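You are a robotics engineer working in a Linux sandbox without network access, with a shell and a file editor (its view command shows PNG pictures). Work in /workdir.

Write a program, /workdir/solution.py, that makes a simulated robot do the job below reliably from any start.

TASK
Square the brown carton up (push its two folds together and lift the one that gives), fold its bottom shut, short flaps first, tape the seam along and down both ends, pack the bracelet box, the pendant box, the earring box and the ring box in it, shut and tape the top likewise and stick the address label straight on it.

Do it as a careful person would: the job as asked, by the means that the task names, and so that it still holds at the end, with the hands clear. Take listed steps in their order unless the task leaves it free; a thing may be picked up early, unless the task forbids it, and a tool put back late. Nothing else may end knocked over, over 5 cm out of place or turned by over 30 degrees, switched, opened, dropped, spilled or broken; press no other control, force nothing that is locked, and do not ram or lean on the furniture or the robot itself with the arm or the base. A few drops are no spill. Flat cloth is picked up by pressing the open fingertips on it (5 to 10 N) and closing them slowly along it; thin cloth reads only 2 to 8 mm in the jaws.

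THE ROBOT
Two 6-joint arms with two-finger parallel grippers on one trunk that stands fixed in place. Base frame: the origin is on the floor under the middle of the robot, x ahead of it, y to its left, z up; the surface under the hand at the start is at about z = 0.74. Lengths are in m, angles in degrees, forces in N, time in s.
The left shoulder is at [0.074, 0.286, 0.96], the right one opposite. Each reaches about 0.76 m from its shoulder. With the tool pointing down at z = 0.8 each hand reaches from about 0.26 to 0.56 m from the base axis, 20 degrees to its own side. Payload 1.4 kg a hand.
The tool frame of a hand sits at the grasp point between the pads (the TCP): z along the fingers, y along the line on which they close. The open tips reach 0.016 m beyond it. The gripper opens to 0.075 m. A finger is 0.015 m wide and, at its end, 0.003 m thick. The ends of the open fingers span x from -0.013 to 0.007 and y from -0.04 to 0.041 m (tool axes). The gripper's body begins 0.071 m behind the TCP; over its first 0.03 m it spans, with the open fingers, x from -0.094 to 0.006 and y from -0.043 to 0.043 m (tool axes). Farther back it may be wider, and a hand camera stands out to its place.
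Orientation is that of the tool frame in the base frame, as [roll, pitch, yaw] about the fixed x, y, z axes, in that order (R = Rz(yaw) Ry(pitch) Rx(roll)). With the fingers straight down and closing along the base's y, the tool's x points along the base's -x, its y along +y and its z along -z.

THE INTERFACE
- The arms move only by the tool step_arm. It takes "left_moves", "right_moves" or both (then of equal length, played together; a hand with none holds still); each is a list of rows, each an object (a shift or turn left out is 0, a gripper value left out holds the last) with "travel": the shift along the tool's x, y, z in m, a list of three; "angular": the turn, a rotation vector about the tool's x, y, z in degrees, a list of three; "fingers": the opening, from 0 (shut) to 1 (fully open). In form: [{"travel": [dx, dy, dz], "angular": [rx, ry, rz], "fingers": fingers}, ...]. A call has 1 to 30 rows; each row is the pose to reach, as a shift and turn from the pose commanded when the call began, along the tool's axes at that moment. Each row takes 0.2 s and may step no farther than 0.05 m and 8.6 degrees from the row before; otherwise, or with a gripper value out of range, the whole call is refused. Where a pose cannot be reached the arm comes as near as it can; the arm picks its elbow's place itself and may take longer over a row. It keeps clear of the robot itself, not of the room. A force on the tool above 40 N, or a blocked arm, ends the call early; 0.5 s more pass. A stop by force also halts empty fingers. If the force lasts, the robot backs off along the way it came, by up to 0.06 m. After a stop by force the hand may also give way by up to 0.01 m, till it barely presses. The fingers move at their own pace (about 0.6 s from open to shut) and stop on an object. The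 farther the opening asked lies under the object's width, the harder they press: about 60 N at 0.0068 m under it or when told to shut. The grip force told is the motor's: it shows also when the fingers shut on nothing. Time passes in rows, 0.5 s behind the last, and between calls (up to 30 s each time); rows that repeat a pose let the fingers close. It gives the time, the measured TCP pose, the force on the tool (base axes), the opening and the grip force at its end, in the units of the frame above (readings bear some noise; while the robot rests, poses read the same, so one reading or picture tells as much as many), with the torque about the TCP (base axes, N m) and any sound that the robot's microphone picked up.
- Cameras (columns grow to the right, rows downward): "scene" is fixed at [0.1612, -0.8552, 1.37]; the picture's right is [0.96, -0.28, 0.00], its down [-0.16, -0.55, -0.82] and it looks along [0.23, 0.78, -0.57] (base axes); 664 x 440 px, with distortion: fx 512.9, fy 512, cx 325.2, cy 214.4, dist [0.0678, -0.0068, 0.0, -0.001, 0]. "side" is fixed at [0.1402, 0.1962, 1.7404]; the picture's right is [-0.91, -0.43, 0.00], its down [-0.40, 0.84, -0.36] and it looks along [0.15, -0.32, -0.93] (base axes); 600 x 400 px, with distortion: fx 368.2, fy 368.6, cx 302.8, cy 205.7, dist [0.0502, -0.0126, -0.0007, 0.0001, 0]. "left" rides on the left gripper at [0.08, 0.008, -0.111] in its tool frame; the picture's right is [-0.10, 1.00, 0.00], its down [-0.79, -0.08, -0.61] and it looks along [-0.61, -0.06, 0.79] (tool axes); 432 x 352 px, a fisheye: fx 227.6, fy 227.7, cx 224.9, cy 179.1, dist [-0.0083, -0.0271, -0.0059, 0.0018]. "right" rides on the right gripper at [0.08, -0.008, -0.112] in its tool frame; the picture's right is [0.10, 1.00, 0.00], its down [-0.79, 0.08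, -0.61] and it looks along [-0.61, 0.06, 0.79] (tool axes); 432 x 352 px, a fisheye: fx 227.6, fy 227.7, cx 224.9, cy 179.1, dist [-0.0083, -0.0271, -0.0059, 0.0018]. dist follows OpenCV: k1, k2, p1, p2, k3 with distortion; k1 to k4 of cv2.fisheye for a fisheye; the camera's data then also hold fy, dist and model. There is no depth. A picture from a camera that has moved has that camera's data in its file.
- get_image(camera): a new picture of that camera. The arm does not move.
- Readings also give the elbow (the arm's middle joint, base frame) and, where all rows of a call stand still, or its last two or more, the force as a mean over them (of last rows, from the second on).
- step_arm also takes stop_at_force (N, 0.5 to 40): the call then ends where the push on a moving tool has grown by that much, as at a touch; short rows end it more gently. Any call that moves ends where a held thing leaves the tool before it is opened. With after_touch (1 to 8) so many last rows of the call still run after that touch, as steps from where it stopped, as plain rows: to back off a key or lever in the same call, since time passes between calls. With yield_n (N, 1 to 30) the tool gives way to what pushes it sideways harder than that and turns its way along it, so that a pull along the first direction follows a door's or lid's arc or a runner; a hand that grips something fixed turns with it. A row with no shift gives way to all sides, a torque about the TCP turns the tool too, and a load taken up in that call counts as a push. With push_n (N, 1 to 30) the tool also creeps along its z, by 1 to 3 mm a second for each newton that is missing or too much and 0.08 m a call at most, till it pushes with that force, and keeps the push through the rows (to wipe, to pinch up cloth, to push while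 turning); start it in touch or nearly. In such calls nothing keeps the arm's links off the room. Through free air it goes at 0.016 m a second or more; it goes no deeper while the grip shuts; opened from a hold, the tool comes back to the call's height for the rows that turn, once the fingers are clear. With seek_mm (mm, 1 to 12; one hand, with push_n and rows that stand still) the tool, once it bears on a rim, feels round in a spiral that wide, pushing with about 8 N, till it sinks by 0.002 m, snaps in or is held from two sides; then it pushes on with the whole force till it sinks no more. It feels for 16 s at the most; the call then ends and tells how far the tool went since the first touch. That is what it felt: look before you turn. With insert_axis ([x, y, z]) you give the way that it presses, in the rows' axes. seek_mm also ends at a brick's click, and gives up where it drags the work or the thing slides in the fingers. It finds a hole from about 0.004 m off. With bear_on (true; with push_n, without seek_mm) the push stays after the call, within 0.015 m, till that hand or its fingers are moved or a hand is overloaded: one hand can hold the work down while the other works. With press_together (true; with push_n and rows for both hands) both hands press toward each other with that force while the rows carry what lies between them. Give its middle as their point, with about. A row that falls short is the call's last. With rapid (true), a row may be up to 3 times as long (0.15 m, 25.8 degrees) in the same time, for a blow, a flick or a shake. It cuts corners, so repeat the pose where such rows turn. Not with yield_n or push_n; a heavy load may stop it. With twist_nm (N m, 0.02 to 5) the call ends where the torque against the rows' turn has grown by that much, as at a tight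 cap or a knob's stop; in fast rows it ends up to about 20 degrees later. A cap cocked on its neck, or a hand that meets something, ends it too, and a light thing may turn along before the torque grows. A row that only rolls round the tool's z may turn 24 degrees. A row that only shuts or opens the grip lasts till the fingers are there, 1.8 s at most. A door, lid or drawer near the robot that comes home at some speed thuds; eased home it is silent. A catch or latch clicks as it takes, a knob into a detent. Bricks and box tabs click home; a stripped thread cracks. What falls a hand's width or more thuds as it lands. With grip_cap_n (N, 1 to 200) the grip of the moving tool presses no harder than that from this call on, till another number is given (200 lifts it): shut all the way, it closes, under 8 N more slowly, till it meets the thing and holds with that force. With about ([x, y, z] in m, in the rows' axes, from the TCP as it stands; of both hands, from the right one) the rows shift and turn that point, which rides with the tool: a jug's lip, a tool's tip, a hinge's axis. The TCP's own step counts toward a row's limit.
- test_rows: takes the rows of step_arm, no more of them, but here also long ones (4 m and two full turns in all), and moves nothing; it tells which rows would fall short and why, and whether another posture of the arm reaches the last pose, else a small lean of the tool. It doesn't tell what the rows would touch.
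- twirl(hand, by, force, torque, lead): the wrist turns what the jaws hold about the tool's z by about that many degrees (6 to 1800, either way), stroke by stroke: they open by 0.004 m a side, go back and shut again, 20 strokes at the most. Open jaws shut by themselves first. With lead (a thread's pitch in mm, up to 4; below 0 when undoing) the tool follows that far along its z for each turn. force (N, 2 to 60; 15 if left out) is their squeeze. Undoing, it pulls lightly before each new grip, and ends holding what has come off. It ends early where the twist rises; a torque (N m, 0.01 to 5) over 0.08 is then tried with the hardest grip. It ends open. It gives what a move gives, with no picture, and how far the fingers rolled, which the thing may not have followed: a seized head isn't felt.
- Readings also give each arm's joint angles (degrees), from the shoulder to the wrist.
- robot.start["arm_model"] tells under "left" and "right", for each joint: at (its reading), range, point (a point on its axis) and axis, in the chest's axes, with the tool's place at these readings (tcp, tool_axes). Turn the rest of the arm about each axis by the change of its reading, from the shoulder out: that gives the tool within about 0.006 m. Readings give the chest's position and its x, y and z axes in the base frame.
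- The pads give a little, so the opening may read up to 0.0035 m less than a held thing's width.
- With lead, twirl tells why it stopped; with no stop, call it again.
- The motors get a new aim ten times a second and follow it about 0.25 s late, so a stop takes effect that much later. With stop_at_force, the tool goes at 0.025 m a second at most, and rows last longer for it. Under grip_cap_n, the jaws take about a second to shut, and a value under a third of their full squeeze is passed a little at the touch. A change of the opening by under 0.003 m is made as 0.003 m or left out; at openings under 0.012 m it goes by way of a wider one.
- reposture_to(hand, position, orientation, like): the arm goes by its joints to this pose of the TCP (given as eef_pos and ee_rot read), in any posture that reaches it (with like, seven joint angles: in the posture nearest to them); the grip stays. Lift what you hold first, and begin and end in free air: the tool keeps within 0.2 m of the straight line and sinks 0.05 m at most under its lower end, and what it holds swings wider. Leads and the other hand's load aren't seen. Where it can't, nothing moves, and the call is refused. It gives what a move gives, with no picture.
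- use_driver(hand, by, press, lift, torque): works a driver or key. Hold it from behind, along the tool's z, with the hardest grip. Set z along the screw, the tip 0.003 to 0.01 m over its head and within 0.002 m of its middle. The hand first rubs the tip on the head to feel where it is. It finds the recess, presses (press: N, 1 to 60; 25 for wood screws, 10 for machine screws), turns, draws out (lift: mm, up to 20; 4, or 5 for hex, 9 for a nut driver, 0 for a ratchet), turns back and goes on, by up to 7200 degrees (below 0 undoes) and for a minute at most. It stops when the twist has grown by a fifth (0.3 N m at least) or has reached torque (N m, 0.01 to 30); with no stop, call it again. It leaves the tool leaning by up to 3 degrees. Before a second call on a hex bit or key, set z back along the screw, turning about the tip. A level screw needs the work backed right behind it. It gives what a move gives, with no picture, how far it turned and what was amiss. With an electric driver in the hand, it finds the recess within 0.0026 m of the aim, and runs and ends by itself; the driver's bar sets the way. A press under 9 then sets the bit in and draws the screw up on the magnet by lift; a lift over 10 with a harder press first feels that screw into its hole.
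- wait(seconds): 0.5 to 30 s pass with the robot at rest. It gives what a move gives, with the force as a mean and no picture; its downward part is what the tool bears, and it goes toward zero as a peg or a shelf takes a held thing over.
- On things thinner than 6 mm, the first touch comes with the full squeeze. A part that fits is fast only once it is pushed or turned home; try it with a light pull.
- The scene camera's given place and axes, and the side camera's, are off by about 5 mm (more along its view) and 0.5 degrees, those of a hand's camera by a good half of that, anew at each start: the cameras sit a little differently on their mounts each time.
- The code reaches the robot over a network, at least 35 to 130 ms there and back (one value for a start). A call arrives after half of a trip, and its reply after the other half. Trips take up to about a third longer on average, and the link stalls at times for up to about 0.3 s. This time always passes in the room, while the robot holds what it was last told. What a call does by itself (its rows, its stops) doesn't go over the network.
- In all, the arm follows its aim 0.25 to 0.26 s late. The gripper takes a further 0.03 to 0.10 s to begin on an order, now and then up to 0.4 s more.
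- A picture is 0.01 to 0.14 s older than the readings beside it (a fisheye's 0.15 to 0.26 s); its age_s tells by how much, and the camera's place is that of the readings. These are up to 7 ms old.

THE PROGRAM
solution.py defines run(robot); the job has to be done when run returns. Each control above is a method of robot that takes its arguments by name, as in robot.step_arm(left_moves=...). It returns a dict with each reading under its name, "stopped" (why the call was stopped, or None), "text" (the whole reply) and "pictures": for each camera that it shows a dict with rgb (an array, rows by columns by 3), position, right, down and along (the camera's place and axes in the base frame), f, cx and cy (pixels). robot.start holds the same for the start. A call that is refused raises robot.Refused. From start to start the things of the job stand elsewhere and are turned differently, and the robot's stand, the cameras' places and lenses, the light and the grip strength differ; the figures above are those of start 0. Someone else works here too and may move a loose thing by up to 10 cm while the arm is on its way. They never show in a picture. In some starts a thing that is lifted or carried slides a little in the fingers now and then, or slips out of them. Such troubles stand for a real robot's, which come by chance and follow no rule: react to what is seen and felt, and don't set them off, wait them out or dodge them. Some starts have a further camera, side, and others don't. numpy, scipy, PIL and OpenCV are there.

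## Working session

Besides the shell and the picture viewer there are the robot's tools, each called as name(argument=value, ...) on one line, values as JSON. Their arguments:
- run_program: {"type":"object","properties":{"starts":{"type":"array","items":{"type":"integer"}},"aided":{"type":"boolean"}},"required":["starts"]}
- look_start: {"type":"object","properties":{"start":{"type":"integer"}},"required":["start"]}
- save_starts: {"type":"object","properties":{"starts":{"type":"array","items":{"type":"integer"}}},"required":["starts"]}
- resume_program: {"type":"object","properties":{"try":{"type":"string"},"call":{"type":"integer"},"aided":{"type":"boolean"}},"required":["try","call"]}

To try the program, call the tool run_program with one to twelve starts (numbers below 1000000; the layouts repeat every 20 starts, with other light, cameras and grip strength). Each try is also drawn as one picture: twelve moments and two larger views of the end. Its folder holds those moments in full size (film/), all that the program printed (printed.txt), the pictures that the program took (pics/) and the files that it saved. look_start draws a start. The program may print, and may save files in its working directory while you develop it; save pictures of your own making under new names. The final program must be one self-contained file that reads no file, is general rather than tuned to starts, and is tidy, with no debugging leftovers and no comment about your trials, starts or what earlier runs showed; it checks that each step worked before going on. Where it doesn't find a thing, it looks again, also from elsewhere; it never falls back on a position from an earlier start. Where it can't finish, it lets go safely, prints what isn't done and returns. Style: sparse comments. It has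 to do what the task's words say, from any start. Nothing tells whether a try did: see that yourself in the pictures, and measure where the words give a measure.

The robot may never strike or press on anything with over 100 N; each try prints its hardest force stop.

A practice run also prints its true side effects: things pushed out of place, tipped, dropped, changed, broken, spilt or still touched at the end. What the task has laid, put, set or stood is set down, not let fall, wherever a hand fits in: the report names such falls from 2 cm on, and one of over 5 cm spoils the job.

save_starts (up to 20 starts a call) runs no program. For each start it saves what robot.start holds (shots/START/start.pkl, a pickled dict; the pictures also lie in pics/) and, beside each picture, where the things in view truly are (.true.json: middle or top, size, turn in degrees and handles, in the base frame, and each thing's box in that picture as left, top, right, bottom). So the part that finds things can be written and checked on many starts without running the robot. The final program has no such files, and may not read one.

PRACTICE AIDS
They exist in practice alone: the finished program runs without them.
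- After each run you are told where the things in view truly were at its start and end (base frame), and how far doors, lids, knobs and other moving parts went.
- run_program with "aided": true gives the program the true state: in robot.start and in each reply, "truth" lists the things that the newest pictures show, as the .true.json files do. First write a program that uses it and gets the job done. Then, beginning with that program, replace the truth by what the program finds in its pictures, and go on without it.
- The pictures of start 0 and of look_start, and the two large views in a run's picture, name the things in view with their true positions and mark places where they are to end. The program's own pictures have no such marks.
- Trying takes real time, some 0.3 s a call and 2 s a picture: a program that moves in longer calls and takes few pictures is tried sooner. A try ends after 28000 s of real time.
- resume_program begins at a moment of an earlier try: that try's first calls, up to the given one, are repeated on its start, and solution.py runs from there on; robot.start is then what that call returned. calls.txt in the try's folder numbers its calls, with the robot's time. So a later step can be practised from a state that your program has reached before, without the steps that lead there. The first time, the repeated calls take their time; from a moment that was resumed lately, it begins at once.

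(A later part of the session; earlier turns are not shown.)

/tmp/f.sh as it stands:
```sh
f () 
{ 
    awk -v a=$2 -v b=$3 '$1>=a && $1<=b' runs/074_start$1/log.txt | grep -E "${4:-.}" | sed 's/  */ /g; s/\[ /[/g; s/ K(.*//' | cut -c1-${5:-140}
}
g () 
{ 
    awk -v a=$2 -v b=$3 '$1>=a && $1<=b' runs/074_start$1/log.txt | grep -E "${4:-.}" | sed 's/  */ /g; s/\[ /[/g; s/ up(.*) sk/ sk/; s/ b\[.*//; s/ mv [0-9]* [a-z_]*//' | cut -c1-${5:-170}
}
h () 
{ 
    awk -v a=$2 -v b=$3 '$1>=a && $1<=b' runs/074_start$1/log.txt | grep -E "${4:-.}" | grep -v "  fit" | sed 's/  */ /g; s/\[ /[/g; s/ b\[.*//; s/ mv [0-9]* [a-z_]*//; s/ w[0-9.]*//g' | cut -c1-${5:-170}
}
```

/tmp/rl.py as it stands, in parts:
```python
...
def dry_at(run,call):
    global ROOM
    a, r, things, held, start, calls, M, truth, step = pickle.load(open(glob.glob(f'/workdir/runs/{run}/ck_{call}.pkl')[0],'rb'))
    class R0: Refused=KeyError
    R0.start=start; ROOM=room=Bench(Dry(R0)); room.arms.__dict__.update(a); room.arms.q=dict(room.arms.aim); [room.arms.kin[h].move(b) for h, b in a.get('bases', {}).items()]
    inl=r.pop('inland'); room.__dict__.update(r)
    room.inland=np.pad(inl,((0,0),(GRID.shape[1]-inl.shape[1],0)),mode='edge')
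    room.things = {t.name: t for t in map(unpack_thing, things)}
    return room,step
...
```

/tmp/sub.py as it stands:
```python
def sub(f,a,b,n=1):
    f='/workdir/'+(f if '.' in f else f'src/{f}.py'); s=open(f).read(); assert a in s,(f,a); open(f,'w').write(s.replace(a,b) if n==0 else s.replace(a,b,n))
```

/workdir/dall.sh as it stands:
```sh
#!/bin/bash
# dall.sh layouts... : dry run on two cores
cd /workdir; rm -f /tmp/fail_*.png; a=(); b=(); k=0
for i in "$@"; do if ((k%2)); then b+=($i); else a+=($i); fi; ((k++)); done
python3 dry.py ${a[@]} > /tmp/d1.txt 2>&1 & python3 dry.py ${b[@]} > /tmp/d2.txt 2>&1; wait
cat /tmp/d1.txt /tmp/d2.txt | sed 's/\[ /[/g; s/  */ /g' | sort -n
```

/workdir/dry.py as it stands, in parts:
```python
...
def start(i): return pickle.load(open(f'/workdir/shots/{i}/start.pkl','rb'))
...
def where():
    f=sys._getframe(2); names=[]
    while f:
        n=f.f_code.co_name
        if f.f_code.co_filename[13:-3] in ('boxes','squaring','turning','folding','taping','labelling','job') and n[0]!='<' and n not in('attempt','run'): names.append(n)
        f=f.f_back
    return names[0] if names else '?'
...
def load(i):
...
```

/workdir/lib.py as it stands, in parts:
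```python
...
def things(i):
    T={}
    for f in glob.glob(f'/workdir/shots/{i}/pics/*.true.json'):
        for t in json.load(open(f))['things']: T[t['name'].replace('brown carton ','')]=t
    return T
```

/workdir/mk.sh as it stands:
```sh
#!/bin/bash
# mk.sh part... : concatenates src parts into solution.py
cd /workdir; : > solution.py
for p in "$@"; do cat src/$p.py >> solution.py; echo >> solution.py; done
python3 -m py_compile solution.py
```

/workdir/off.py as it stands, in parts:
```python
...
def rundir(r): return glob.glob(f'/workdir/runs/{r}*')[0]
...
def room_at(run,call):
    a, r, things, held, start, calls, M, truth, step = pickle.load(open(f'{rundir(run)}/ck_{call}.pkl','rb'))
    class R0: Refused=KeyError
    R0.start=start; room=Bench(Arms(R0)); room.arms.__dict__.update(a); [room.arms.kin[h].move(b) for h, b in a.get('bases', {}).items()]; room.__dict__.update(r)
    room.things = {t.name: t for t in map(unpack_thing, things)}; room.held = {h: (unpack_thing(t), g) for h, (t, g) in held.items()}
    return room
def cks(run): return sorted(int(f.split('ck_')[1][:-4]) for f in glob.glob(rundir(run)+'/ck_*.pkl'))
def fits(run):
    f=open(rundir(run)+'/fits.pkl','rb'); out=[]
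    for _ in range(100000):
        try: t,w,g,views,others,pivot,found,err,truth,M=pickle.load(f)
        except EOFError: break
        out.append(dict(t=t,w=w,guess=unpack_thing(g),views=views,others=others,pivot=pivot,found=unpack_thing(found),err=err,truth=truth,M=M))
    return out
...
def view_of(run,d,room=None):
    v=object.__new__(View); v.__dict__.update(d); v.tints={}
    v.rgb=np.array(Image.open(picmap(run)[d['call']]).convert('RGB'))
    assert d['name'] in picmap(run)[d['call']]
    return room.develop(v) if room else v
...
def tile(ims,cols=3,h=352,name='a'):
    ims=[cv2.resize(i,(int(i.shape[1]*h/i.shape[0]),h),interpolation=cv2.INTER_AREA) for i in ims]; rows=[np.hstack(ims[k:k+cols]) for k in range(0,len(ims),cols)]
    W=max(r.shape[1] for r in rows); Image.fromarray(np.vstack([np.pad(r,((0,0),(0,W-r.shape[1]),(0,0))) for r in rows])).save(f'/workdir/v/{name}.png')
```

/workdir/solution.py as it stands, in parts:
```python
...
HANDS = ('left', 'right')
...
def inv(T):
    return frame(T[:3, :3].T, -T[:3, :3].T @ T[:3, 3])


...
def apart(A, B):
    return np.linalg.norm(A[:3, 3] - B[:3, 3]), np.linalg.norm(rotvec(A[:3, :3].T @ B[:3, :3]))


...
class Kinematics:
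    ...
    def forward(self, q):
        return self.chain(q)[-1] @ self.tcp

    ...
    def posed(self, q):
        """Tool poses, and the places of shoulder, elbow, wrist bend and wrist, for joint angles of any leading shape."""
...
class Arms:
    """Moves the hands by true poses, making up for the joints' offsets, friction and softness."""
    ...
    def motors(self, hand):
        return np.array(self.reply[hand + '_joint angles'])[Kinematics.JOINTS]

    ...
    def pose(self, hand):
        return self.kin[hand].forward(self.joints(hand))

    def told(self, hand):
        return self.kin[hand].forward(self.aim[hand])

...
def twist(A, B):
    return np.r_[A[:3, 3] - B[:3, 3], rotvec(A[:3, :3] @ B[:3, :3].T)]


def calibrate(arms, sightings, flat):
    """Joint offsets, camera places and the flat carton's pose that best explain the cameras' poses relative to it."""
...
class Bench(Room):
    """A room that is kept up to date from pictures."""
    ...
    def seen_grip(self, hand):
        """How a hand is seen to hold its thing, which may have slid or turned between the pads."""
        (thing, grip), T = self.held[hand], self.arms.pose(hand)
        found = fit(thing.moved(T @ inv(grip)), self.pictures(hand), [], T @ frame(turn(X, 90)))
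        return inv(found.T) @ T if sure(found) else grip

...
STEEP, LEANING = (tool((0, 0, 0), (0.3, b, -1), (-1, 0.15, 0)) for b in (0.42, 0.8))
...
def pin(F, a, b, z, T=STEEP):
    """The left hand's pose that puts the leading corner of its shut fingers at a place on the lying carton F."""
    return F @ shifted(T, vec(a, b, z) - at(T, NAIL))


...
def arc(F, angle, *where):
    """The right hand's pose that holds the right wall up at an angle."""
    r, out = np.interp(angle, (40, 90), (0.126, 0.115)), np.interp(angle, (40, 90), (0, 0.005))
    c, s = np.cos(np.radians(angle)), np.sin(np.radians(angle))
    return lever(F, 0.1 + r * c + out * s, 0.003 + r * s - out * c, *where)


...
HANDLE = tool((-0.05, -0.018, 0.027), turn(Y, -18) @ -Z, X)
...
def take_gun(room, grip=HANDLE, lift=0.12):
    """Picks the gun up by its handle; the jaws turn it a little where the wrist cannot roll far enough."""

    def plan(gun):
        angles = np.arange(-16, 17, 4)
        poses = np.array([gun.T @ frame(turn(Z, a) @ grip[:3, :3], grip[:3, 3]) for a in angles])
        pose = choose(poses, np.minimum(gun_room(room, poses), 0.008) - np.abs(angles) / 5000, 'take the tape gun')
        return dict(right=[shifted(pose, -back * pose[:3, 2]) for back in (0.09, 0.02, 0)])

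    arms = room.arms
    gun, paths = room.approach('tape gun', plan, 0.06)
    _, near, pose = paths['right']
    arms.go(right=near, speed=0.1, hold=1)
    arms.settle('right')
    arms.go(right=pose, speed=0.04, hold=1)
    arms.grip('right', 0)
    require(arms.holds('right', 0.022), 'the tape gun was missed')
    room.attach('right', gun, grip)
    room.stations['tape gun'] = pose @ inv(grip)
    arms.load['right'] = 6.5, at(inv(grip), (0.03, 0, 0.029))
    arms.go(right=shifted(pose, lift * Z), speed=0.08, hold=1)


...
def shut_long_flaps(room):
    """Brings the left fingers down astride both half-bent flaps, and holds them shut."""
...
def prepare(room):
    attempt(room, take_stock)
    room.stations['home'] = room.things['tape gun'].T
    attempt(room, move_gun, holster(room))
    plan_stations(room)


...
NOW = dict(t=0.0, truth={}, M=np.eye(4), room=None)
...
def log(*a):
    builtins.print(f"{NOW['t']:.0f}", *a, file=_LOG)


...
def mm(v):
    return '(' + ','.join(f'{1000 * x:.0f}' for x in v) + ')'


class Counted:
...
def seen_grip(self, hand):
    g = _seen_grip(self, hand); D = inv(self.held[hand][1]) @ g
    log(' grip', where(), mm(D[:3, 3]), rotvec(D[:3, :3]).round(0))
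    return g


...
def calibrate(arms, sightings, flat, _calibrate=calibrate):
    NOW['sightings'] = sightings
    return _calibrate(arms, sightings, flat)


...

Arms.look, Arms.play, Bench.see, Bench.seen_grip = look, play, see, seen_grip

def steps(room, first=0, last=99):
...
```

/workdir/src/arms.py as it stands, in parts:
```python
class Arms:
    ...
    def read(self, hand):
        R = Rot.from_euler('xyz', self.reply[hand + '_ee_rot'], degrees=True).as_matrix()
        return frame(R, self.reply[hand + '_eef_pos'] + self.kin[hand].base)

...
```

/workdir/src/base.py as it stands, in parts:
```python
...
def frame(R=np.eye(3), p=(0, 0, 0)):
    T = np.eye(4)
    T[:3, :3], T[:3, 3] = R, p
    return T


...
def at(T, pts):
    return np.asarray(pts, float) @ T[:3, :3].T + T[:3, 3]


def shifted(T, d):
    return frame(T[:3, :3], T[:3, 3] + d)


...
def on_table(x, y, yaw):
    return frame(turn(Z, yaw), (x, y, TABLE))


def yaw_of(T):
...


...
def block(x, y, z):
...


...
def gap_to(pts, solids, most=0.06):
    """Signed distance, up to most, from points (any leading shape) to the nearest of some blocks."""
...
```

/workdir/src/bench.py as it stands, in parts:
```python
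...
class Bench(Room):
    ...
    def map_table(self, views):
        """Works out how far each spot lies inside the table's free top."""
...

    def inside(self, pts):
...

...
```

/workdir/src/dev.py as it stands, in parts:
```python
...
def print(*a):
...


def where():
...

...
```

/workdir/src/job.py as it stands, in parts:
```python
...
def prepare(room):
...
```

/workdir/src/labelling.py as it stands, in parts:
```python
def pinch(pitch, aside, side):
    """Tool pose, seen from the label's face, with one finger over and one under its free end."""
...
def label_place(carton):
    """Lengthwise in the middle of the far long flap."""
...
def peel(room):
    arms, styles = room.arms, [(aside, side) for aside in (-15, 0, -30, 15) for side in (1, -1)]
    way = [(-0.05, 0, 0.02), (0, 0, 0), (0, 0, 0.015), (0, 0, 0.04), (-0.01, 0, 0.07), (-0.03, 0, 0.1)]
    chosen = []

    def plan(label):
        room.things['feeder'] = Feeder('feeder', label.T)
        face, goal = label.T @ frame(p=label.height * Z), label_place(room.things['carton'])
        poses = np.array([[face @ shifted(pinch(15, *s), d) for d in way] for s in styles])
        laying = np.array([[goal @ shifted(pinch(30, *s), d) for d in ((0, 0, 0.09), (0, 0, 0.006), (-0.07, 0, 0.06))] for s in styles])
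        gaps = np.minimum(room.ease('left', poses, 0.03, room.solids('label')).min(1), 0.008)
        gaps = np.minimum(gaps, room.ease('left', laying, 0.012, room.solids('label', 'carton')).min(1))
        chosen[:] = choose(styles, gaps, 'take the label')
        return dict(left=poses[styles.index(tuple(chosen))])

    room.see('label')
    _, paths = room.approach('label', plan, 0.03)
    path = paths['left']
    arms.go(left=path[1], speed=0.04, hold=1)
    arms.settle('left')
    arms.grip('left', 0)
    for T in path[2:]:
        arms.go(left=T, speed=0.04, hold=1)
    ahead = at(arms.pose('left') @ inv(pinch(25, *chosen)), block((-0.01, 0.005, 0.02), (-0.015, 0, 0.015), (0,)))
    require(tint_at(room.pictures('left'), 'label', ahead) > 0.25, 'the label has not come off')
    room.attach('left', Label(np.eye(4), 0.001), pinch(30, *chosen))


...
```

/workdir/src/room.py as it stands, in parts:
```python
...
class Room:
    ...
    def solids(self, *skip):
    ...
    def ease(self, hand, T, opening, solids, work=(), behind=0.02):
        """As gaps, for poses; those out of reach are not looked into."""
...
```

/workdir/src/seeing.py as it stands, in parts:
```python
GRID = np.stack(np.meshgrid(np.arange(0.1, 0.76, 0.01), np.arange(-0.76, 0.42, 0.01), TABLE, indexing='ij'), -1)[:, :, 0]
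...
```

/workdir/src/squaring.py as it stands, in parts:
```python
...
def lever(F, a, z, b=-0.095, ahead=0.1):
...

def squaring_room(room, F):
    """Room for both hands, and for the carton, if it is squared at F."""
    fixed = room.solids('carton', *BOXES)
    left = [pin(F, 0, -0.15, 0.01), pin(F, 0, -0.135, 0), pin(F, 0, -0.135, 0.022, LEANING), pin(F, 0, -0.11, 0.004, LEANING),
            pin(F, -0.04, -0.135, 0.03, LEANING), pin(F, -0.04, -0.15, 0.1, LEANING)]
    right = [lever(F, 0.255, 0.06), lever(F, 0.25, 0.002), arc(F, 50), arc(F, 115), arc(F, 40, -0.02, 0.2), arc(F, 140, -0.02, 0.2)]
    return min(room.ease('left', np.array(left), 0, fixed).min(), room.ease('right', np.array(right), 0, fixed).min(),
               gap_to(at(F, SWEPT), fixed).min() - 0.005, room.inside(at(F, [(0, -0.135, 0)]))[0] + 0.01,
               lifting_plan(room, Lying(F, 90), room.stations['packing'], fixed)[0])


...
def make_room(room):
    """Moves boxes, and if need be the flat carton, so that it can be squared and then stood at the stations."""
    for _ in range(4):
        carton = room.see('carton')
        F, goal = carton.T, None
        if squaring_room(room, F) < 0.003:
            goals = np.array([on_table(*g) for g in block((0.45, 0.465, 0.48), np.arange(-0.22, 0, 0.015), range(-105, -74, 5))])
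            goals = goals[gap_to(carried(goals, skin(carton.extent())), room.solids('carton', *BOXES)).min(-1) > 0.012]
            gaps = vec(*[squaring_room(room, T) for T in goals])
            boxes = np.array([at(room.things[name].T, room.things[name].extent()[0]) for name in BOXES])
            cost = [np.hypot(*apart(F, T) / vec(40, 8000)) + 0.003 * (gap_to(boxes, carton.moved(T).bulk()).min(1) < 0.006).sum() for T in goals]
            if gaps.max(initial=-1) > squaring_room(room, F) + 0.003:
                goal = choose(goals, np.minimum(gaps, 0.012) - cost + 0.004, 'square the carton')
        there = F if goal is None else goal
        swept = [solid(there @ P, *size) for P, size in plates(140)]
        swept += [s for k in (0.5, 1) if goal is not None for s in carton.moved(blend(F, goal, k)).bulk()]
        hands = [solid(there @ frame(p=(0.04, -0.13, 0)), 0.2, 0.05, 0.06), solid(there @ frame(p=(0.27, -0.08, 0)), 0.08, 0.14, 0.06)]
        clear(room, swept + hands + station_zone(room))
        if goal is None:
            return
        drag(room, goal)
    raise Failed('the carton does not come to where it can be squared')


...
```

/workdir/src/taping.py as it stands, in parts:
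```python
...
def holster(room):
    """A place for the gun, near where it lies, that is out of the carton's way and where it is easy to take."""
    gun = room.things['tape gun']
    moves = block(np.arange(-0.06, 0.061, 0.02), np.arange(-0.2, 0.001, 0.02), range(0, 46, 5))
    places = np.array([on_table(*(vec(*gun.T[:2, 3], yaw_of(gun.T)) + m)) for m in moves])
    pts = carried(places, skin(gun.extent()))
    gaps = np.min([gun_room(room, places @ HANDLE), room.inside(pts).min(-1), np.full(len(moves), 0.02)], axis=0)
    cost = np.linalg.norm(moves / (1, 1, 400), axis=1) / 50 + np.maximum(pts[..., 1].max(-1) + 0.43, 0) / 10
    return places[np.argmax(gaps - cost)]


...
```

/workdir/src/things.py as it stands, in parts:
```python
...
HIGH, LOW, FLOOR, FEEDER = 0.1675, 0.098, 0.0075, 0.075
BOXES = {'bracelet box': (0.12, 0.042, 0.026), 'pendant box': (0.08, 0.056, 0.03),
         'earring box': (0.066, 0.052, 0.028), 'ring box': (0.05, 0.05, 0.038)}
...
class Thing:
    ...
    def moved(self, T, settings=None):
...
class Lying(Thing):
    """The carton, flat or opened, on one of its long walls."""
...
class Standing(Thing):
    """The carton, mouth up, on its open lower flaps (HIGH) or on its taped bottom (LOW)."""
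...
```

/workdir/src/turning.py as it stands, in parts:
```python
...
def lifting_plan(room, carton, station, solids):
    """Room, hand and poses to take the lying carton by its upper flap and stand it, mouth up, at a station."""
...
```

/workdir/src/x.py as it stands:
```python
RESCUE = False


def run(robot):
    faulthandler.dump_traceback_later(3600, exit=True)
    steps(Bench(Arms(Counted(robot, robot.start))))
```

```bash
cd /workdir; source /tmp/f.sh; h 4 255 382 "overfold|see square" | cut -c1-160 | sed 's/ l(.*) r(/ r(/'; python3 - <<'E'
import cv2,numpy as np
ims=[cv2.imread(f'/tmp/fail_{i:02d}.png') for i in (4,7,8,11,16,13)]
cv2.imwrite('/workdir/v/a.png',np.vstack([np.hstack(ims[k:k+3]) for k in (0,3)]))
E
```

```text
265 r(426,-297,129) lag(1,-1,1) 0.4d F[-8,3,-2] K(480,-181,72) yaw-107 up(-0,0) sk77
280 see square cart Ly(483,-161) -106 [63] s0.92 c0.92 d2.5 ERR(-2,2) 0.4 K(473,-189,66) yaw-105 up(0,-0) sk63
286 l(335,-79,110) lag(-1,1,-2) 0.5d F[-4,7,1] K(473,-189,66) yaw-105 up(0,0) sk63
290 r(410,-338,209) lag(0,-0,-0) 0.3d F[0,-1,3] K(473,-189,66) yaw-105 up(0,-0) sk63
290 see overfold cart Ly(481,-159) -105 [63] s0.86 c0.95 d1.0 ERR(1,-0) -0.2 K(473,-189,66) yaw-105 up(0,-0) sk63
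292 l(346,-84,40) lag(-1,0,-1) 0.5d F[-4,6,3] K(473,-189,66) yaw-105 up(0,-0) sk63
295 l(372,-93,35) lag(-1,-2,1) 0.6d F[-5,7,2] r(408,-336,109) lag(-1,1,-0) 0.2d F[0,-2,3] K(473,-189,66) yaw-105 up(0,-0) sk63
296 l(372,-93,16) lag(-1,-2,-3) 0.3d F[-6,6,14] K(477,-195,66) yaw-106 up(0,-0) sk62
299 r(442,-232,105) lag(-11,-58,10) 11.3d F[-12,-17,17] K(493,-143,70) yaw-107 up(-0,1) sk110
317 r(419,-298,128) lag(-0,0,-0) 0.3d F[0,1,2] K(483,-188,72) yaw-110 up(0,-0) sk76
330 see square cart Ly(489,-169) -109 [68] s0.93 c0.91 d2.5 ERR(-5,1) 0.3 K(477,-193,69) yaw-109 up(0,-0) sk68
336 l(347,-81,110) lag(-1,-0,-1) 0.6d F[-6,7,2] K(477,-193,69) yaw-109 up(0,-0) sk68
340 r(407,-333,214) lag(-1,1,-0) 0.5d F[-2,0,3] K(477,-193,69) yaw-109 up(0,-0) sk68
340 see overfold cart Ly(484,-170) -109 [68] s0.84 c0.94 d0.9 ERR(1,2) 0.2 K(477,-193,69) yaw-109 up(0,-0) sk68
342 l(355,-86,40) lag(-2,0,-1) 0.5d F[-3,6,3] K(477,-193,69) yaw-109 up(0,-0) sk68
344 l(381,-97,35) lag(-1,-2,2) 0.7d F[-5,6,2] r(402,-335,114) lag(-1,0,-1) 0.4d F[1,0,3] K(477,-193,69) yaw-109 up(0,-0) sk68
346 l(381,-98,16) lag(-1,-3,-3) 0.5d F[-5,3,13] K(481,-199,68) yaw-110 up(-0,-0) sk67
349 r(441,-214,105) lag(-15,-30,11) 6.2d F[-9,-13,15] K(499,-148,66) yaw-111 up(-3,6) sk135
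367 r(412,-304,126) lag(-2,1,-2) 0.5d F[1,0,2] K(492,-187,74) yaw-111 up(-0,-0) sk93
380 see square cart Ly(492,-180) -113 [89] s0.93 c0.92 d2.5 ERR(-6,-1) 0.5 K(486,-182,73) yaw-112 up(0,-0) sk89
```

View /workdir/v/a.png

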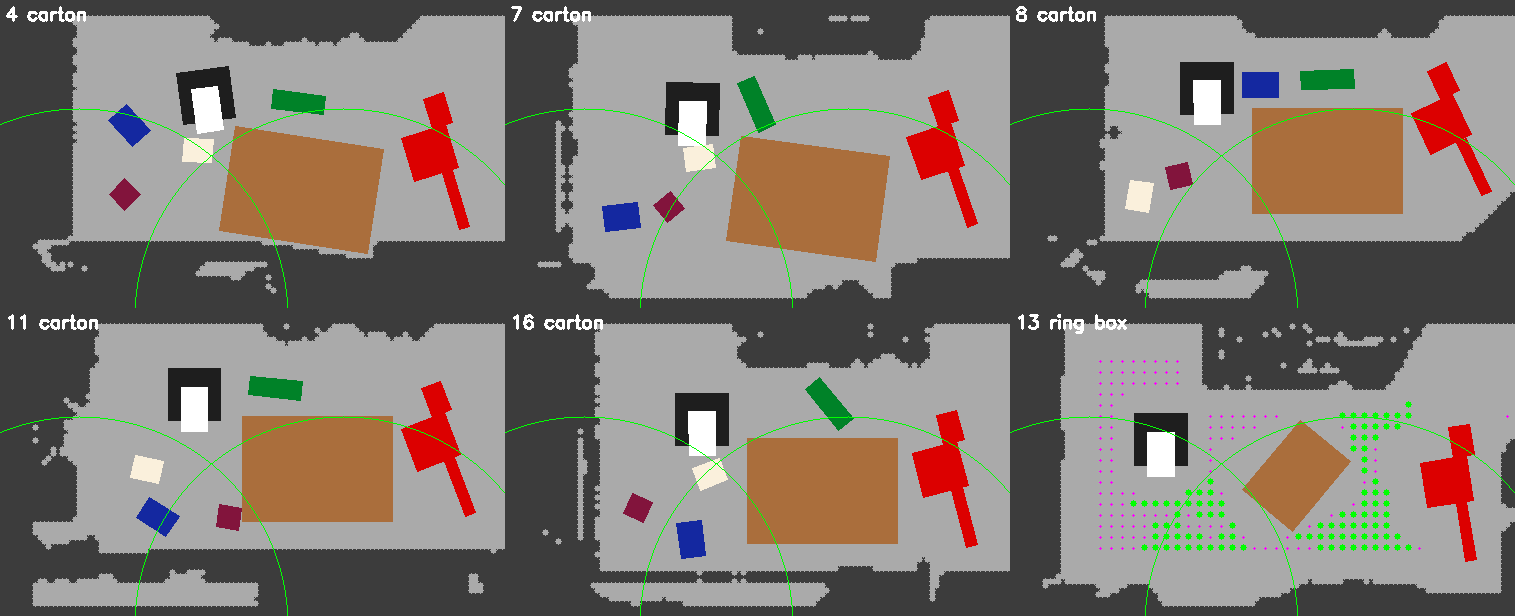

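```bash
cd /workdir; cat > /tmp/sq.py <<'E'
import sys; A=sys.argv[1:]; sys.argv=sys.argv[:1]
exec(open('/workdir/dry.py').read().split("if __name__")[0])
def parts(room,F):
    fixed = room.solids('carton', *BOXES)
    left = [pin(F, 0, -0.15, 0.01), pin(F, 0, -0.135, 0), pin(F, 0, -0.135, 0.022, LEANING), pin(F, 0, -0.11, 0.004, LEANING),
            pin(F, -0.04, -0.135, 0.03, LEANING), pin(F, -0.04, -0.15, 0.1, LEANING)]
    right = [lever(F, 0.255, 0.06), lever(F, 0.25, 0.002), arc(F, 50), arc(F, 115), arc(F, 40, -0.02, 0.2), arc(F, 140, -0.02, 0.2)]
    r=[room.ease('left', np.array(left), 0, fixed).min(), room.ease('right', np.array(right), 0, fixed).min(),gap_to(at(F, SWEPT), fixed).min() - 0.005, room.inside(at(F, [(0, -0.135, 0)]))[0] + 0.01]
    return r+[lifting_plan(room, Lying(F, 90), room.stations['packing'], fixed)[0] if min(r)>-0.012 else -0.012]
for i in map(int,A):
    room=load(i); take_stock=lambda r:None; prepare(room)
    for gun in (1,0):
        if not gun: room.things['tape gun']=room.things['tape gun'].moved(on_table(0.4,-0.9,0))
        G=block(np.arange(0.405,0.5,0.015),np.arange(-0.295,-0.1,0.015),range(-120,-64,5))
        P=np.array([parts(room,on_table(*g)) for g in G]); o=np.argsort(-P.min(1))[:2]
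        builtins.print(i,gun,*[f'{G[k]} {(P[k]*1e3).round().astype(int)}' for k in o],flush=True)
E
(python3 /tmp/sq.py 4 8 11 > /tmp/o1 &  python3 /tmp/sq.py 7 16 10 > /tmp/o2; wait); cat /tmp/o1 /tmp/o2 | sed 's/  */ /g'
```

```text
4 1 [ 0.495 -0.19 -110. ] [ 25 -2 -12 147 -12] [ 0.48 -0.19 -110. ] [ 25 -3 -12 133 -12]
4 0 [ 0.495 -0.28 -110. ] [ 25 20 18 162 46] [ 0.48 -0.265 -105. ] [ 25 28 16 144 46]
8 1 [ 0.42 -0.145 -75. ] [-4 0 -4 65 2] [ 0.42 -0.16 -75. ] [-4 -5 -1 65 2]
8 0 [ 0.48 -0.265 -105. ] [ 25 28 35 125 46] [ 0.48 -0.25 -100. ] [ 25 32 24 122 38]
11 1 [ 0.45 -0.19 -95. ] [ 6 4 -3 91 15] [ 0.45 -0.175 -100. ] [ 5 14 -4 92 21]
11 0 [ 0.48 -0.25 -100. ] [ 25 32 28 122 38] [ 0.48 -0.265 -105. ] [ 25 28 41 125 46]
7 1 [ 0.45 -0.175 -100. ] [ 5 -2 -2 214 21] [ 0.465 -0.175 -105. ] [ 14 -2 0 234 36]
7 0 [ 0.495 -0.25 -105. ] [ 25 32 28 242 46] [ 0.48 -0.265 -105. ] [ 25 28 44 223 46]
16 1 [ 0.465 -0.19 -105. ] [ 14 -4 -4 160 36] [ 0.45 -0.205 -100. ] [ 5 -4 -5 142 23]
16 0 [ 0.48 -0.265 -105. ] [ 25 28 25 172 46] [ 0.495 -0.265 -105. ] [ 22 32 22 187 46]
10 1 [ 0.465 -0.25 -100. ] [ 12 32 11 157 28] [ 0.465 -0.265 -105. ] [ 14 17 7 160 36]
10 0 [ 0.465 -0.265 -105. ] [ 14 17 14 160 36] [ 0.495 -0.28 -110. ] [ 25 20 14 193 46]
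```

```bash
cd /workdir; cat > /tmp/e3.py <<'E'
exec(open('/tmp/sub.py').read())
sub('squaring','''    return min(room.ease('left', np.array(left), 0, fixed).min(), room.ease('right', np.array(right), 0, fixed).min(),
               gap_to(at(F, SWEPT), fixed).min() - 0.005, room.inside(at(F, [(0, -0.135, 0)]))[0] + 0.01,
               lifting_plan(room, Lying(F, 90), room.stations['packing'], fixed)[0])
''','''    swept = gap_to(at(F, SWEPT), fixed).min() - 0.005
    gap = min(room.ease('left', np.array(left), 0, fixed).min(), room.ease('right', np.array(right), 0, fixed).min(),
              max(swept, swept / 4), room.inside(at(F, [(0, -0.135, 0)]))[0] + 0.01)
    return gap if gap < -0.008 else min(gap, lifting_plan(room, Lying(F, 90), room.stations['packing'], fixed)[0])
''')
sub('squaring','block((0.45, 0.465, 0.48), np.arange(-0.22, 0, 0.015), range(-105, -74, 5))','block((0.45, 0.465, 0.48), np.arange(-0.28, 0, 0.015), range(-105, -74, 5))')
sub('taping','''np.arange(-0.2, 0.001, 0.02), range(0, 46, 5))''','''np.arange(-0.24, 0.001, 0.02), range(0, 46, 5))''')
sub('taping','''    cost = np.linalg.norm(moves / (1, 1, 400), axis=1) / 50 + np.maximum(pts[..., 1].max(-1) + 0.43, 0) / 10''','''    border = min(-0.43, room.things['feeder'].T[1, 3] - 0.56)
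    cost = np.linalg.norm(moves / (1, 1, 400), axis=1) / 50 + np.maximum(pts[..., 1].max(-1) - border, 0) / 10''')
E
python3 /tmp/e3.py; cat > /tmp/mp.py <<'E'
exec(open('/workdir/off.py').read())
ims=[]
for s in (0,2,3,4,6,9,13,17):
    run=f'074_start{s}'; room=room_at(run,cks(run)[1]); F=[f for f in fits(run) if f['w']=='take_stock'][-1]
    views=[view_of(run,d,room) for d in F['views']]; room.map_table(views); pickle.dump(room.inland,open(f'/tmp/inl_{s}.pkl','wb'))
    im=np.where(room.inland[::-1,::-1,None]>0,200,60).astype(np.uint8).repeat(3,2); im[gap_to(GRID+0.005*Z,room.solids())[::-1,::-1]<0]=(200,120,40)
    ims.append(cv2.resize(im,None,fx=3,fy=3,interpolation=0)); print(s,[c for c in room.arms.fixed],room.arms.fixed['scene'][:3,3].round(2))
    if s==9: extra=views[0].rgb
tile(ims+[extra],3,198)
E
python3 /tmp/mp.py; ./dall.sh 4 7 8 11 16 10 14 0| sed 's/!stick:[lr]-[0-9]* *//g; s/sim //; s/cpu //; s/!fold_pair:r-[0-9] //' | cut -c1-330
```

```text
0 ['scene', 'side'] [ 0.16 -0.85  1.37]
2 ['scene', 'side'] [0.72 0.38 1.56]
3 ['scene', 'side'] [ 0.13 -0.64  1.55]
4 ['scene', 'side'] [0.04 0.51 1.66]
6 ['scene', 'side'] [ 0.39 -0.69  1.38]
9 ['scene', 'side'] [ 0.2 -0.5  1.6]
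13 ['scene', 'side'] [0.14 0.63 1.5 ]
17 ['scene', 'side'] [-0.05 -0.96  1.61]
0 [0.32 -0.18] 928s 12s [-27, -25] tap>39,-50,10 [square the carton 3] bra>49,-65,-0 ear>26,0,30 car>46,-13,-100 bra>56,-33,60 pen>26,15,150 tap>38,-50,14
4 [0.36 -0.13] 1012s 11s [-78, -25] tap>44,-63,12 bra>31,10,120 [move the earring box 3] ear>43,7,150 car>46,-25,-100 pen>31,10,-60 rin>34,20,-150 tap>44,-49,-8
7 [0.34 -0.14] 986s 12s [-27, -80] tap>37,-58,8 [square the carton 3] bra>43,18,-150 [move the earring box 2] [move the earring box 1] ear>38,5,150 car>45,-20,-100 bra>26,-0,-120 pen>28,-0,-120 tap>41,-46,3
8 [0.42 -0.17] 1017s 12s [-27, -80] tap>51,-62,20 bra>31,2,-180 pen>53,20,-120 car>46,-24,-95 pen>31,3,-150 ear>34,18,120 rin>39,10,-120 tap>45,-52,5
10 [0.34 -0.16] 944s 11s [-27, -25] [move the tape gun 1] tap>49,-62,28 bra>31,20,-180 car>46,-25,-100 ear>36,10,150 rin>23,5,-180 [move the tape gun 0] tap>43,-56,18
11 [0.42 -0.17] 1051s 12s [-78, -25] tap>41,-60,11 bra>41,5,-180 rin>28,23,120 car>48,-22,-105 bra>29,-27,90 pen>31,10,120 ear>36,15,120 rin>33,20,-150 tap>45,-52,6
14 [0.33 -0.2 ] 960s 12s [-27, -25] tap>44,-57,15 bra>26,18,150 ear>23,-52,90 rin>24,0,-60 car>48,-20,-105 pen>34,8,150 tap>46,-55,-10
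16 [0.36 -0.17] 981s 13s [-27, -25] tap>40,-60,10 bra>41,13,30 [move the earring box 3] ear>23,15,0 car>46,-22,-100 bra>26,-28,90 ear>26,10,-30 rin>33,18,-90 [fold a flap 2] tap>40,-52,5
```

View /workdir/v/a.png

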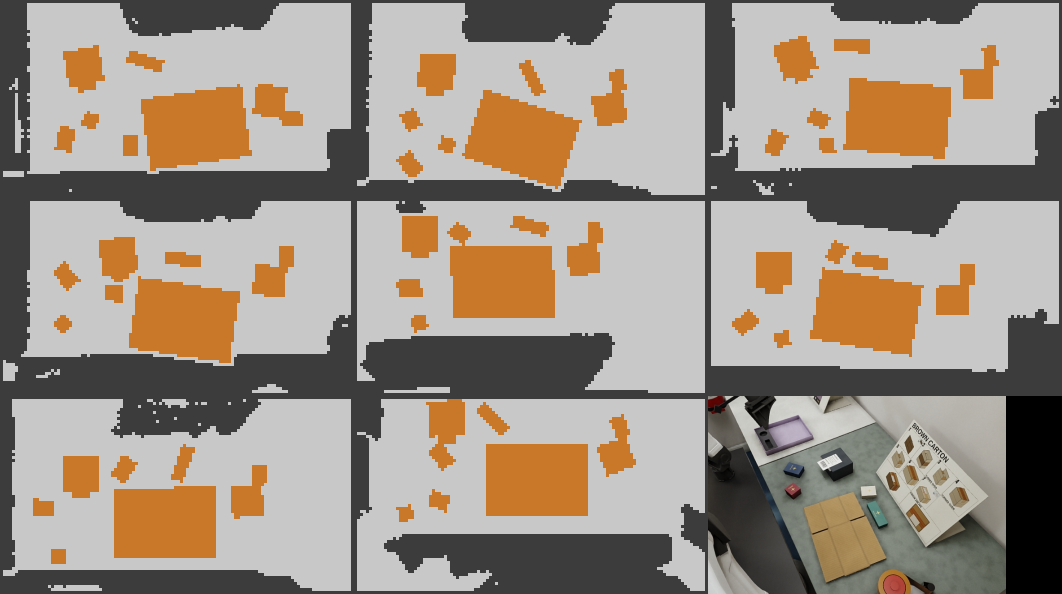

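```bash
cd /workdir; python3 - <<'E'
import pickle,glob
print(sorted((int(f.split('/')[-2]),'side' in pickle.load(open(f,'rb'))['pictures']) for f in glob.glob('/workdir/shots/*/start.pkl') if 'side' not in pickle.load(open(f,'rb'))['pictures']), len(glob.glob('/workdir/shots/*/start.pkl')))
E
cat > /tmp/lb.py <<'E'
import sys; A=sys.argv[1:]; sys.argv=sys.argv[:1]
exec(open('/workdir/dry.py').read().split("if __name__")[0])
for i in map(int,A):
    room=load(i); take_stock=lambda r:None; prepare(room)
    for n in BOXES: del room.things[n]
    c=room.things['carton']=Standing(room.stations['taping'],LOW,(90,)*4); label=room.things['label']
    way = [(-0.05, 0, 0.02), (0, 0, 0), (0, 0, 0.015), (0, 0, 0.04), (-0.01, 0, 0.07), (-0.03, 0, 0.1)]
    face, goal = label.T @ frame(p=label.height * Z), label_place(c)
    o=f'{i} {label.T[:2,3].round(2)} {yaw_of(label.T):.0f}'
    for s in [(aside, side) for aside in (-45,-30,-15, 0, 15,30) for side in (1, -1)]:
        a=room.ease('left',np.array([face @ shifted(pinch(15, *s), d) for d in way]),0.03,room.solids('label'))
        b=room.ease('left',np.array([goal @ shifted(pinch(30, *s), d) for d in ((0, 0, 0.09), (0, 0, 0.006), (-0.07, 0, 0.06))]), 0.012, room.solids('label', 'carton'))
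        if min(a.min(),b.min())>-0.02: o+=f' {s}:{a.min()*1e3:.0f}@{a.argmin()}/{b.min()*1e3:.0f}'
    builtins.print(o.replace(', ',','))
E
python3 /tmp/lb.py 13 0 2 9 14 3 7
```

```text
[] 20
13 [0.45 0.14] -0 (0,1):-10@0/49 (15,1):-5@0/52 (15,-1):-20@0/37 (30,1):5@0/56
0 [0.5  0.12] 11 (-30,1):-14@0/60 (-15,1):11@1/51 (0,1):13@1/49 (0,-1):13@1/59 (15,1):11@1/52 (30,1):-12@1/56
2 [0.49 0.14] -3 (-45,-1):8@1/60 (0,1):2@0/49 (15,1):11@1/52 (15,-1):-3@0/37 (30,1):9@1/56
9 [0.48 0.2 ] 1 (-45,-1):8@1/60 (0,1):-18@0/49 (15,1):11@1/52 (30,1):9@1/56
14 [0.49 0.08] -22 (-45,1):7@1/17 (-45,-1):8@1/45 (-30,-1):9@1/42 (15,1):10@0/52 (30,1):9@1/56
3 [0.53 0.12] 19 (-45,1):3@0/17 (-45,-1):-5@0/60 (-30,1):9@1/60 (-30,-1):-5@0/60 (-15,1):11@1/51 (-15,-1):11@1/60 (0,1):7@0/49 (0,-1):-10@0/59 (15,1):-11@1/52
7 [0.5  0.06] -1 (-45,-1):8@1/37 (-30,1):-7@0/60 (-30,-1):-18@0/42 (-15,1):7@0/51 (-15,-1):-17@0/57 (0,1):10@3/49 (0,-1):13@1/59 (15,1):-12@2/52 (30,1):-19@0/56
```

```bash
cd /workdir; python3 - <<'E'
exec(open('/tmp/sub.py').read())
sub('labelling','for aside in (-15, 0, -30, 15) for','for aside in (-15, 0, -30, 15, 30, -45) for')
E
sed -i 's/^    inl=r.pop/    inl=pickle.load(open("\/tmp\/inl_%s.pkl"%run.split("start")[1],"rb")) if run.startswith("074") else r["inland"]; r.pop/' /tmp/rl.py; python3 /tmp/rl.py 074_start2:66 074_start9:71 074_start6:65 074_start13:63 | sed 's/!stick:[lr]-[0-9]* *//g'
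```

```text
074_start2:66 bra>41,-68,-150 car>45,-11,-100 pen>28,-0,30 ear>36,17,-0 tap>36,-45,13
074_start9:71 bra>46,-62,30 ear>66,23,-30 car>46,-8,-100 pen>36,10,-30 ear>39,10,-30 rin>29,15,-60 tap>38,-41,-2
074_start6:65 [move the earring box 1] [move the earring box -1] ear>31,-50,-120 car>48,-8,-90 [fold a flap 4] !fold_pair:l-3 bra>59,-30,60 pen>36,10,120 rin>33,17,-90 tap>52,-36,6
074_start13:63 [square the carton 4] bra>38,-68,-150 pen>34,15,-180 car>48,-13,-105 [fold a flap 4] !fold_pair:l-3 ear>31,10,120 rin>24,18,-30 [move the tape gun 4] tap>37,-42,5
```

save_starts(starts=[20,21,22,23,24,25,26,27,28,29,30,31,32,33,34,35,36,37,38,39])

```text
shots/20: start.pkl, pics/000_scene.true.json, pics/000_right.true.json, pics/000_left.true.json, pics/000_side.true.json
shots/21: start.pkl, pics/000_scene.true.json, pics/000_right.true.json, pics/000_left.true.json, pics/000_side.true.json
shots/22: start.pkl, pics/000_scene.true.json, pics/000_right.true.json, pics/000_left.true.json, pics/000_side.true.json
shots/23: start.pkl, pics/000_scene.true.json, pics/000_right.true.json, pics/000_left.true.json, pics/000_side.true.json
shots/24: start.pkl, pics/000_scene.true.json, pics/000_right.true.json, pics/000_left.true.json, pics/000_side.true.json
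shots/25: start.pkl, pics/000_scene.true.json, pics/000_right.true.json, pics/000_left.true.json, pics/000_side.true.json
shots/26: start.pkl, pics/000_scene.true.json, pics/000_right.true.json, pics/000_left.true.json, pics/000_side.true.json
shots/27: start.pkl, pics/000_scene.true.json, pics/000_right.true.json, pics/000_left.true.json, pics/000_side.true.json
shots/28: start.pkl, pics/000_scene.true.json, pics/000_right.true.json, pics/000_left.true.json, pics/000_side.true.json
shots/29: start.pkl, pics/000_scene.true.json, pics/000_right.true.json, pics/000_left.true.json, pics/000_side.true.json
shots/30: start.pkl, pics/000_scene.true.json, pics/000_right.true.json, pics/000_left.true.json, pics/000_side.true.json
shots/31: start.pkl, pics/000_scene.true.json, pics/000_right.true.json, pics/000_left.true.json, pics/000_side.true.json
shots/32: start.pkl, pics/000_scene.true.json, pics/000_right.true.json, pics/000_left.true.json, pics/000_side.true.json
shots/33: start.pkl, pics/000_scene.true.json, pics/000_right.true.json, pics/000_left.true.json, pics/000_side.true.json
shots/34: start.pkl, pics/000_scene.true.json, pics/000_right.true.json, pics/000_left.true.json, pics/000_side.true.json
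shots/35: start.pkl, pics/000_scene.true.json, pics/000_right.true.json, pics/000_left.true.json, pics/000_side.true.json
shots/36: start.pkl, pics/000_scene.true.json, pics/000_right.true.json, pics/000_left.true.json, pics/000_side.true.json
shots/37: start.pkl, pics/000_scene.true.json, pics/000_right.true.json, pics/000_left.true.json, pics/000_side.true.json
shots/38: start.pkl, pics/000_scene.true.json, pics/000_right.true.json, pics/000_left.true.json, pics/000_side.true.json
shots/39: start.pkl, pics/000_scene.true.json, pics/000_right.true.json, pics/000_left.true.json, pics/000_side.true.json
```

```bash
cd /workdir; ls runs | sed 's/_start.*//' | sort | uniq -c | awk '$1>5' | tr '\n' ' '; echo; for b in $(ls runs | sed 's/_start.*//' | sort | uniq -c | awk '$1>7{print $2}'); do echo "batch $b"; for d in runs/${b}_start*; do echo -n "$(basename $d | cut -d_ -f2):$(stat -c %y $d/calls.txt | cut -c12-19)/$(tail -1 $d/calls.txt | awk '{print $1}') "; done; echo; done | tail -8; grep -h "^[0-9]* ==" runs/074_start4/log.txt | tail -1; ls -la --time-style=full-iso runs/074_start4/ck_0.pkl runs/074_start4/ck_453.pkl runs/074_start4/ck_963.pkl runs/074_start*/ck_0.pkl | awk '{print $7,$9}'
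```

```text
      6 072       8 074 
batch 074
start0:00:00:00/613 start13:00:00:00/757 start17:00:00:00/454 start2:00:00:00/104 start3:00:00:00/739 start4:00:00:00/963 start6:00:00:00/783 start9:00:00:00/112 
1499 == end call 963 cpu 38 K(402,-168,50) yaw-41 up(-0,90) sk91 b[-,-,-,-] t[90,90,90,90]
15:32:31.956243106 runs/074_start0/ck_0.pkl
15:31:48.388241513 runs/074_start13/ck_0.pkl
15:31:49.630548547 runs/074_start17/ck_0.pkl
15:31:49.152845935 runs/074_start2/ck_0.pkl
15:31:49.770619098 runs/074_start3/ck_0.pkl
15:32:32.056243109 runs/074_start4/ck_0.pkl
15:32:32.056243109 runs/074_start4/ck_0.pkl
15:54:43.345679887 runs/074_start4/ck_453.pkl
16:22:03.892273303 runs/074_start4/ck_963.pkl
15:32:30.025233539 runs/074_start6/ck_0.pkl
15:32:27.970457461 runs/074_start9/ck_0.pkl
```

```bash
cd /workdir; cat > /tmp/e4.py <<'E'
exec(open('/tmp/sub.py').read())
sub('job',"    room.stations['home'] = room.things['tape gun'].T\n","")
sub('taping',"""    room.stations['tape gun'] = pose @ inv(grip)
""","""    room.stations['tape gun'] = pose @ inv(grip)
    room.stations.setdefault('home', gun.T)
""")
sub('dev',"Arms.look, Arms.play, Bench.see","""def shut_long_flaps(room, _f=shut_long_flaps):
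    _f(room)
    with suppress(Exception):
        room.seen_grip('right')
        t = NOW['truth']['red tape gun']
        log(' gun truly', mm(at(HANDLE @ inv(room.arms.pose('right')), at(NOW['M'], t['centre']))), t.get('tilt'))


Arms.look, Arms.play, Bench.see""")
open('/workdir/src/x.py','w').write('''RESCUE = False


def run(robot):
    faulthandler.dump_traceback_later(6000, exit=True)
    start = dict(robot.start)
    if round(start['left_eef_pos'][0] * 1e4) % 2:
        start['pictures'] = {k: v for k, v in start['pictures'].items() if k != 'side'}
    log('CAL cameras', list(start['pictures']))
    steps(Bench(Arms(Counted(robot, start))))
''')
E
python3 /tmp/e4.py; ./mk.sh $(cat PARTS) dev x; python3 -c "import ast;ast.parse(open('solution.py').read())"; python3 - <<'E'
import pickle
print([(i,round(pickle.load(open(f'/workdir/shots/{i}/start.pkl','rb'))['left_eef_pos'][0]*1e4)%2) for i in range(20,40)])
E
./dall.sh 1 13 | cut -c1-250; cat > /tmp/cal.py <<'E'
exec(open('/workdir/off.py').read())
run='074_start6'; S,F,mine,model,given=pickle.load(open(rundir(run)+'/sightings.pkl','rb'))
room=room_at(run,0); r=calibrate(room.arms,S,mine); r=calibrate(room.arms,S,r); print(twist(r,on_table(*F[:2,3],yaw_of(F))),room.arms.offset,[k.base for k in room.arms.kin.values()])
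for h in HANDS: print(apart(room.arms.sent[h],room.arms.read(h)),apart(room.arms.kin[h].forward(room.arms.motors(h)),room.arms.read(h)),apart(room.arms.kin[h].posed(room.arms.aim[h])[0],room.arms.told(h)))
E
python3 /tmp/cal.py
```

```text
[(20, 0), (21, 1), (22, 1), (23, 0), (24, 0), (25, 0), (26, 0), (27, 0), (28, 0), (29, 1), (30, 0), (31, 0), (32, 0), (33, 0), (34, 0), (35, 1), (36, 0), (37, 0), (38, 0), (39, 1)]
1 [0.48 -0.1 ] sim 958s cpu 15s [-27, -25] tap>49,-53,25 [move the earring box -2] [move the earring box -4] ear>34,-48,90 car>48,-11,-105 !fold_pair:r-5 bra>61,-30,60 pen>36,15,120 rin>36,17,-60 !stick:r-16 tap>49,-43,15
13 [0.32 -0.07] sim 1041s cpu 16s [-78, -25] [move the tape gun 4] tap>36,-52,9 [square the carton 2] bra>31,15,0 pen>59,25,-60 car>46,-13,-100 !fold_pair:r-5 pen>31,8,-60 ear>29,10,120 rin>24,18,-30 !stick:r-23 [move the tape gun 4] tap>36,-42,4
[-0.     0.001  0.     0.     0.     0.008] {'left': array([-0.15 ,  0.851,  0.036,  0.833, -0.049,  1.507]), 'right': array([ 0.01 ,  0.284,  0.132, -5.427,  0.41 , -2.029])} [array([0.004, 0.001, 0.001]), array([-0.023, -0.001,  0.001])]
(np.float64(6.206335383118183e-17), np.float64(0.0)) (np.float64(0.0004646749509308339), np.float64(0.13660387768205226)) (np.float64(3.379552707455523e-05), np.float64(0.0013762622908866477))
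(np.float64(0.0), np.float64(0.0)) (np.float64(0.00030284729466272626), np.float64(0.09133482415324763)) (np.float64(5.3552703123e-05), np.float64(0.005725565293990946))
```

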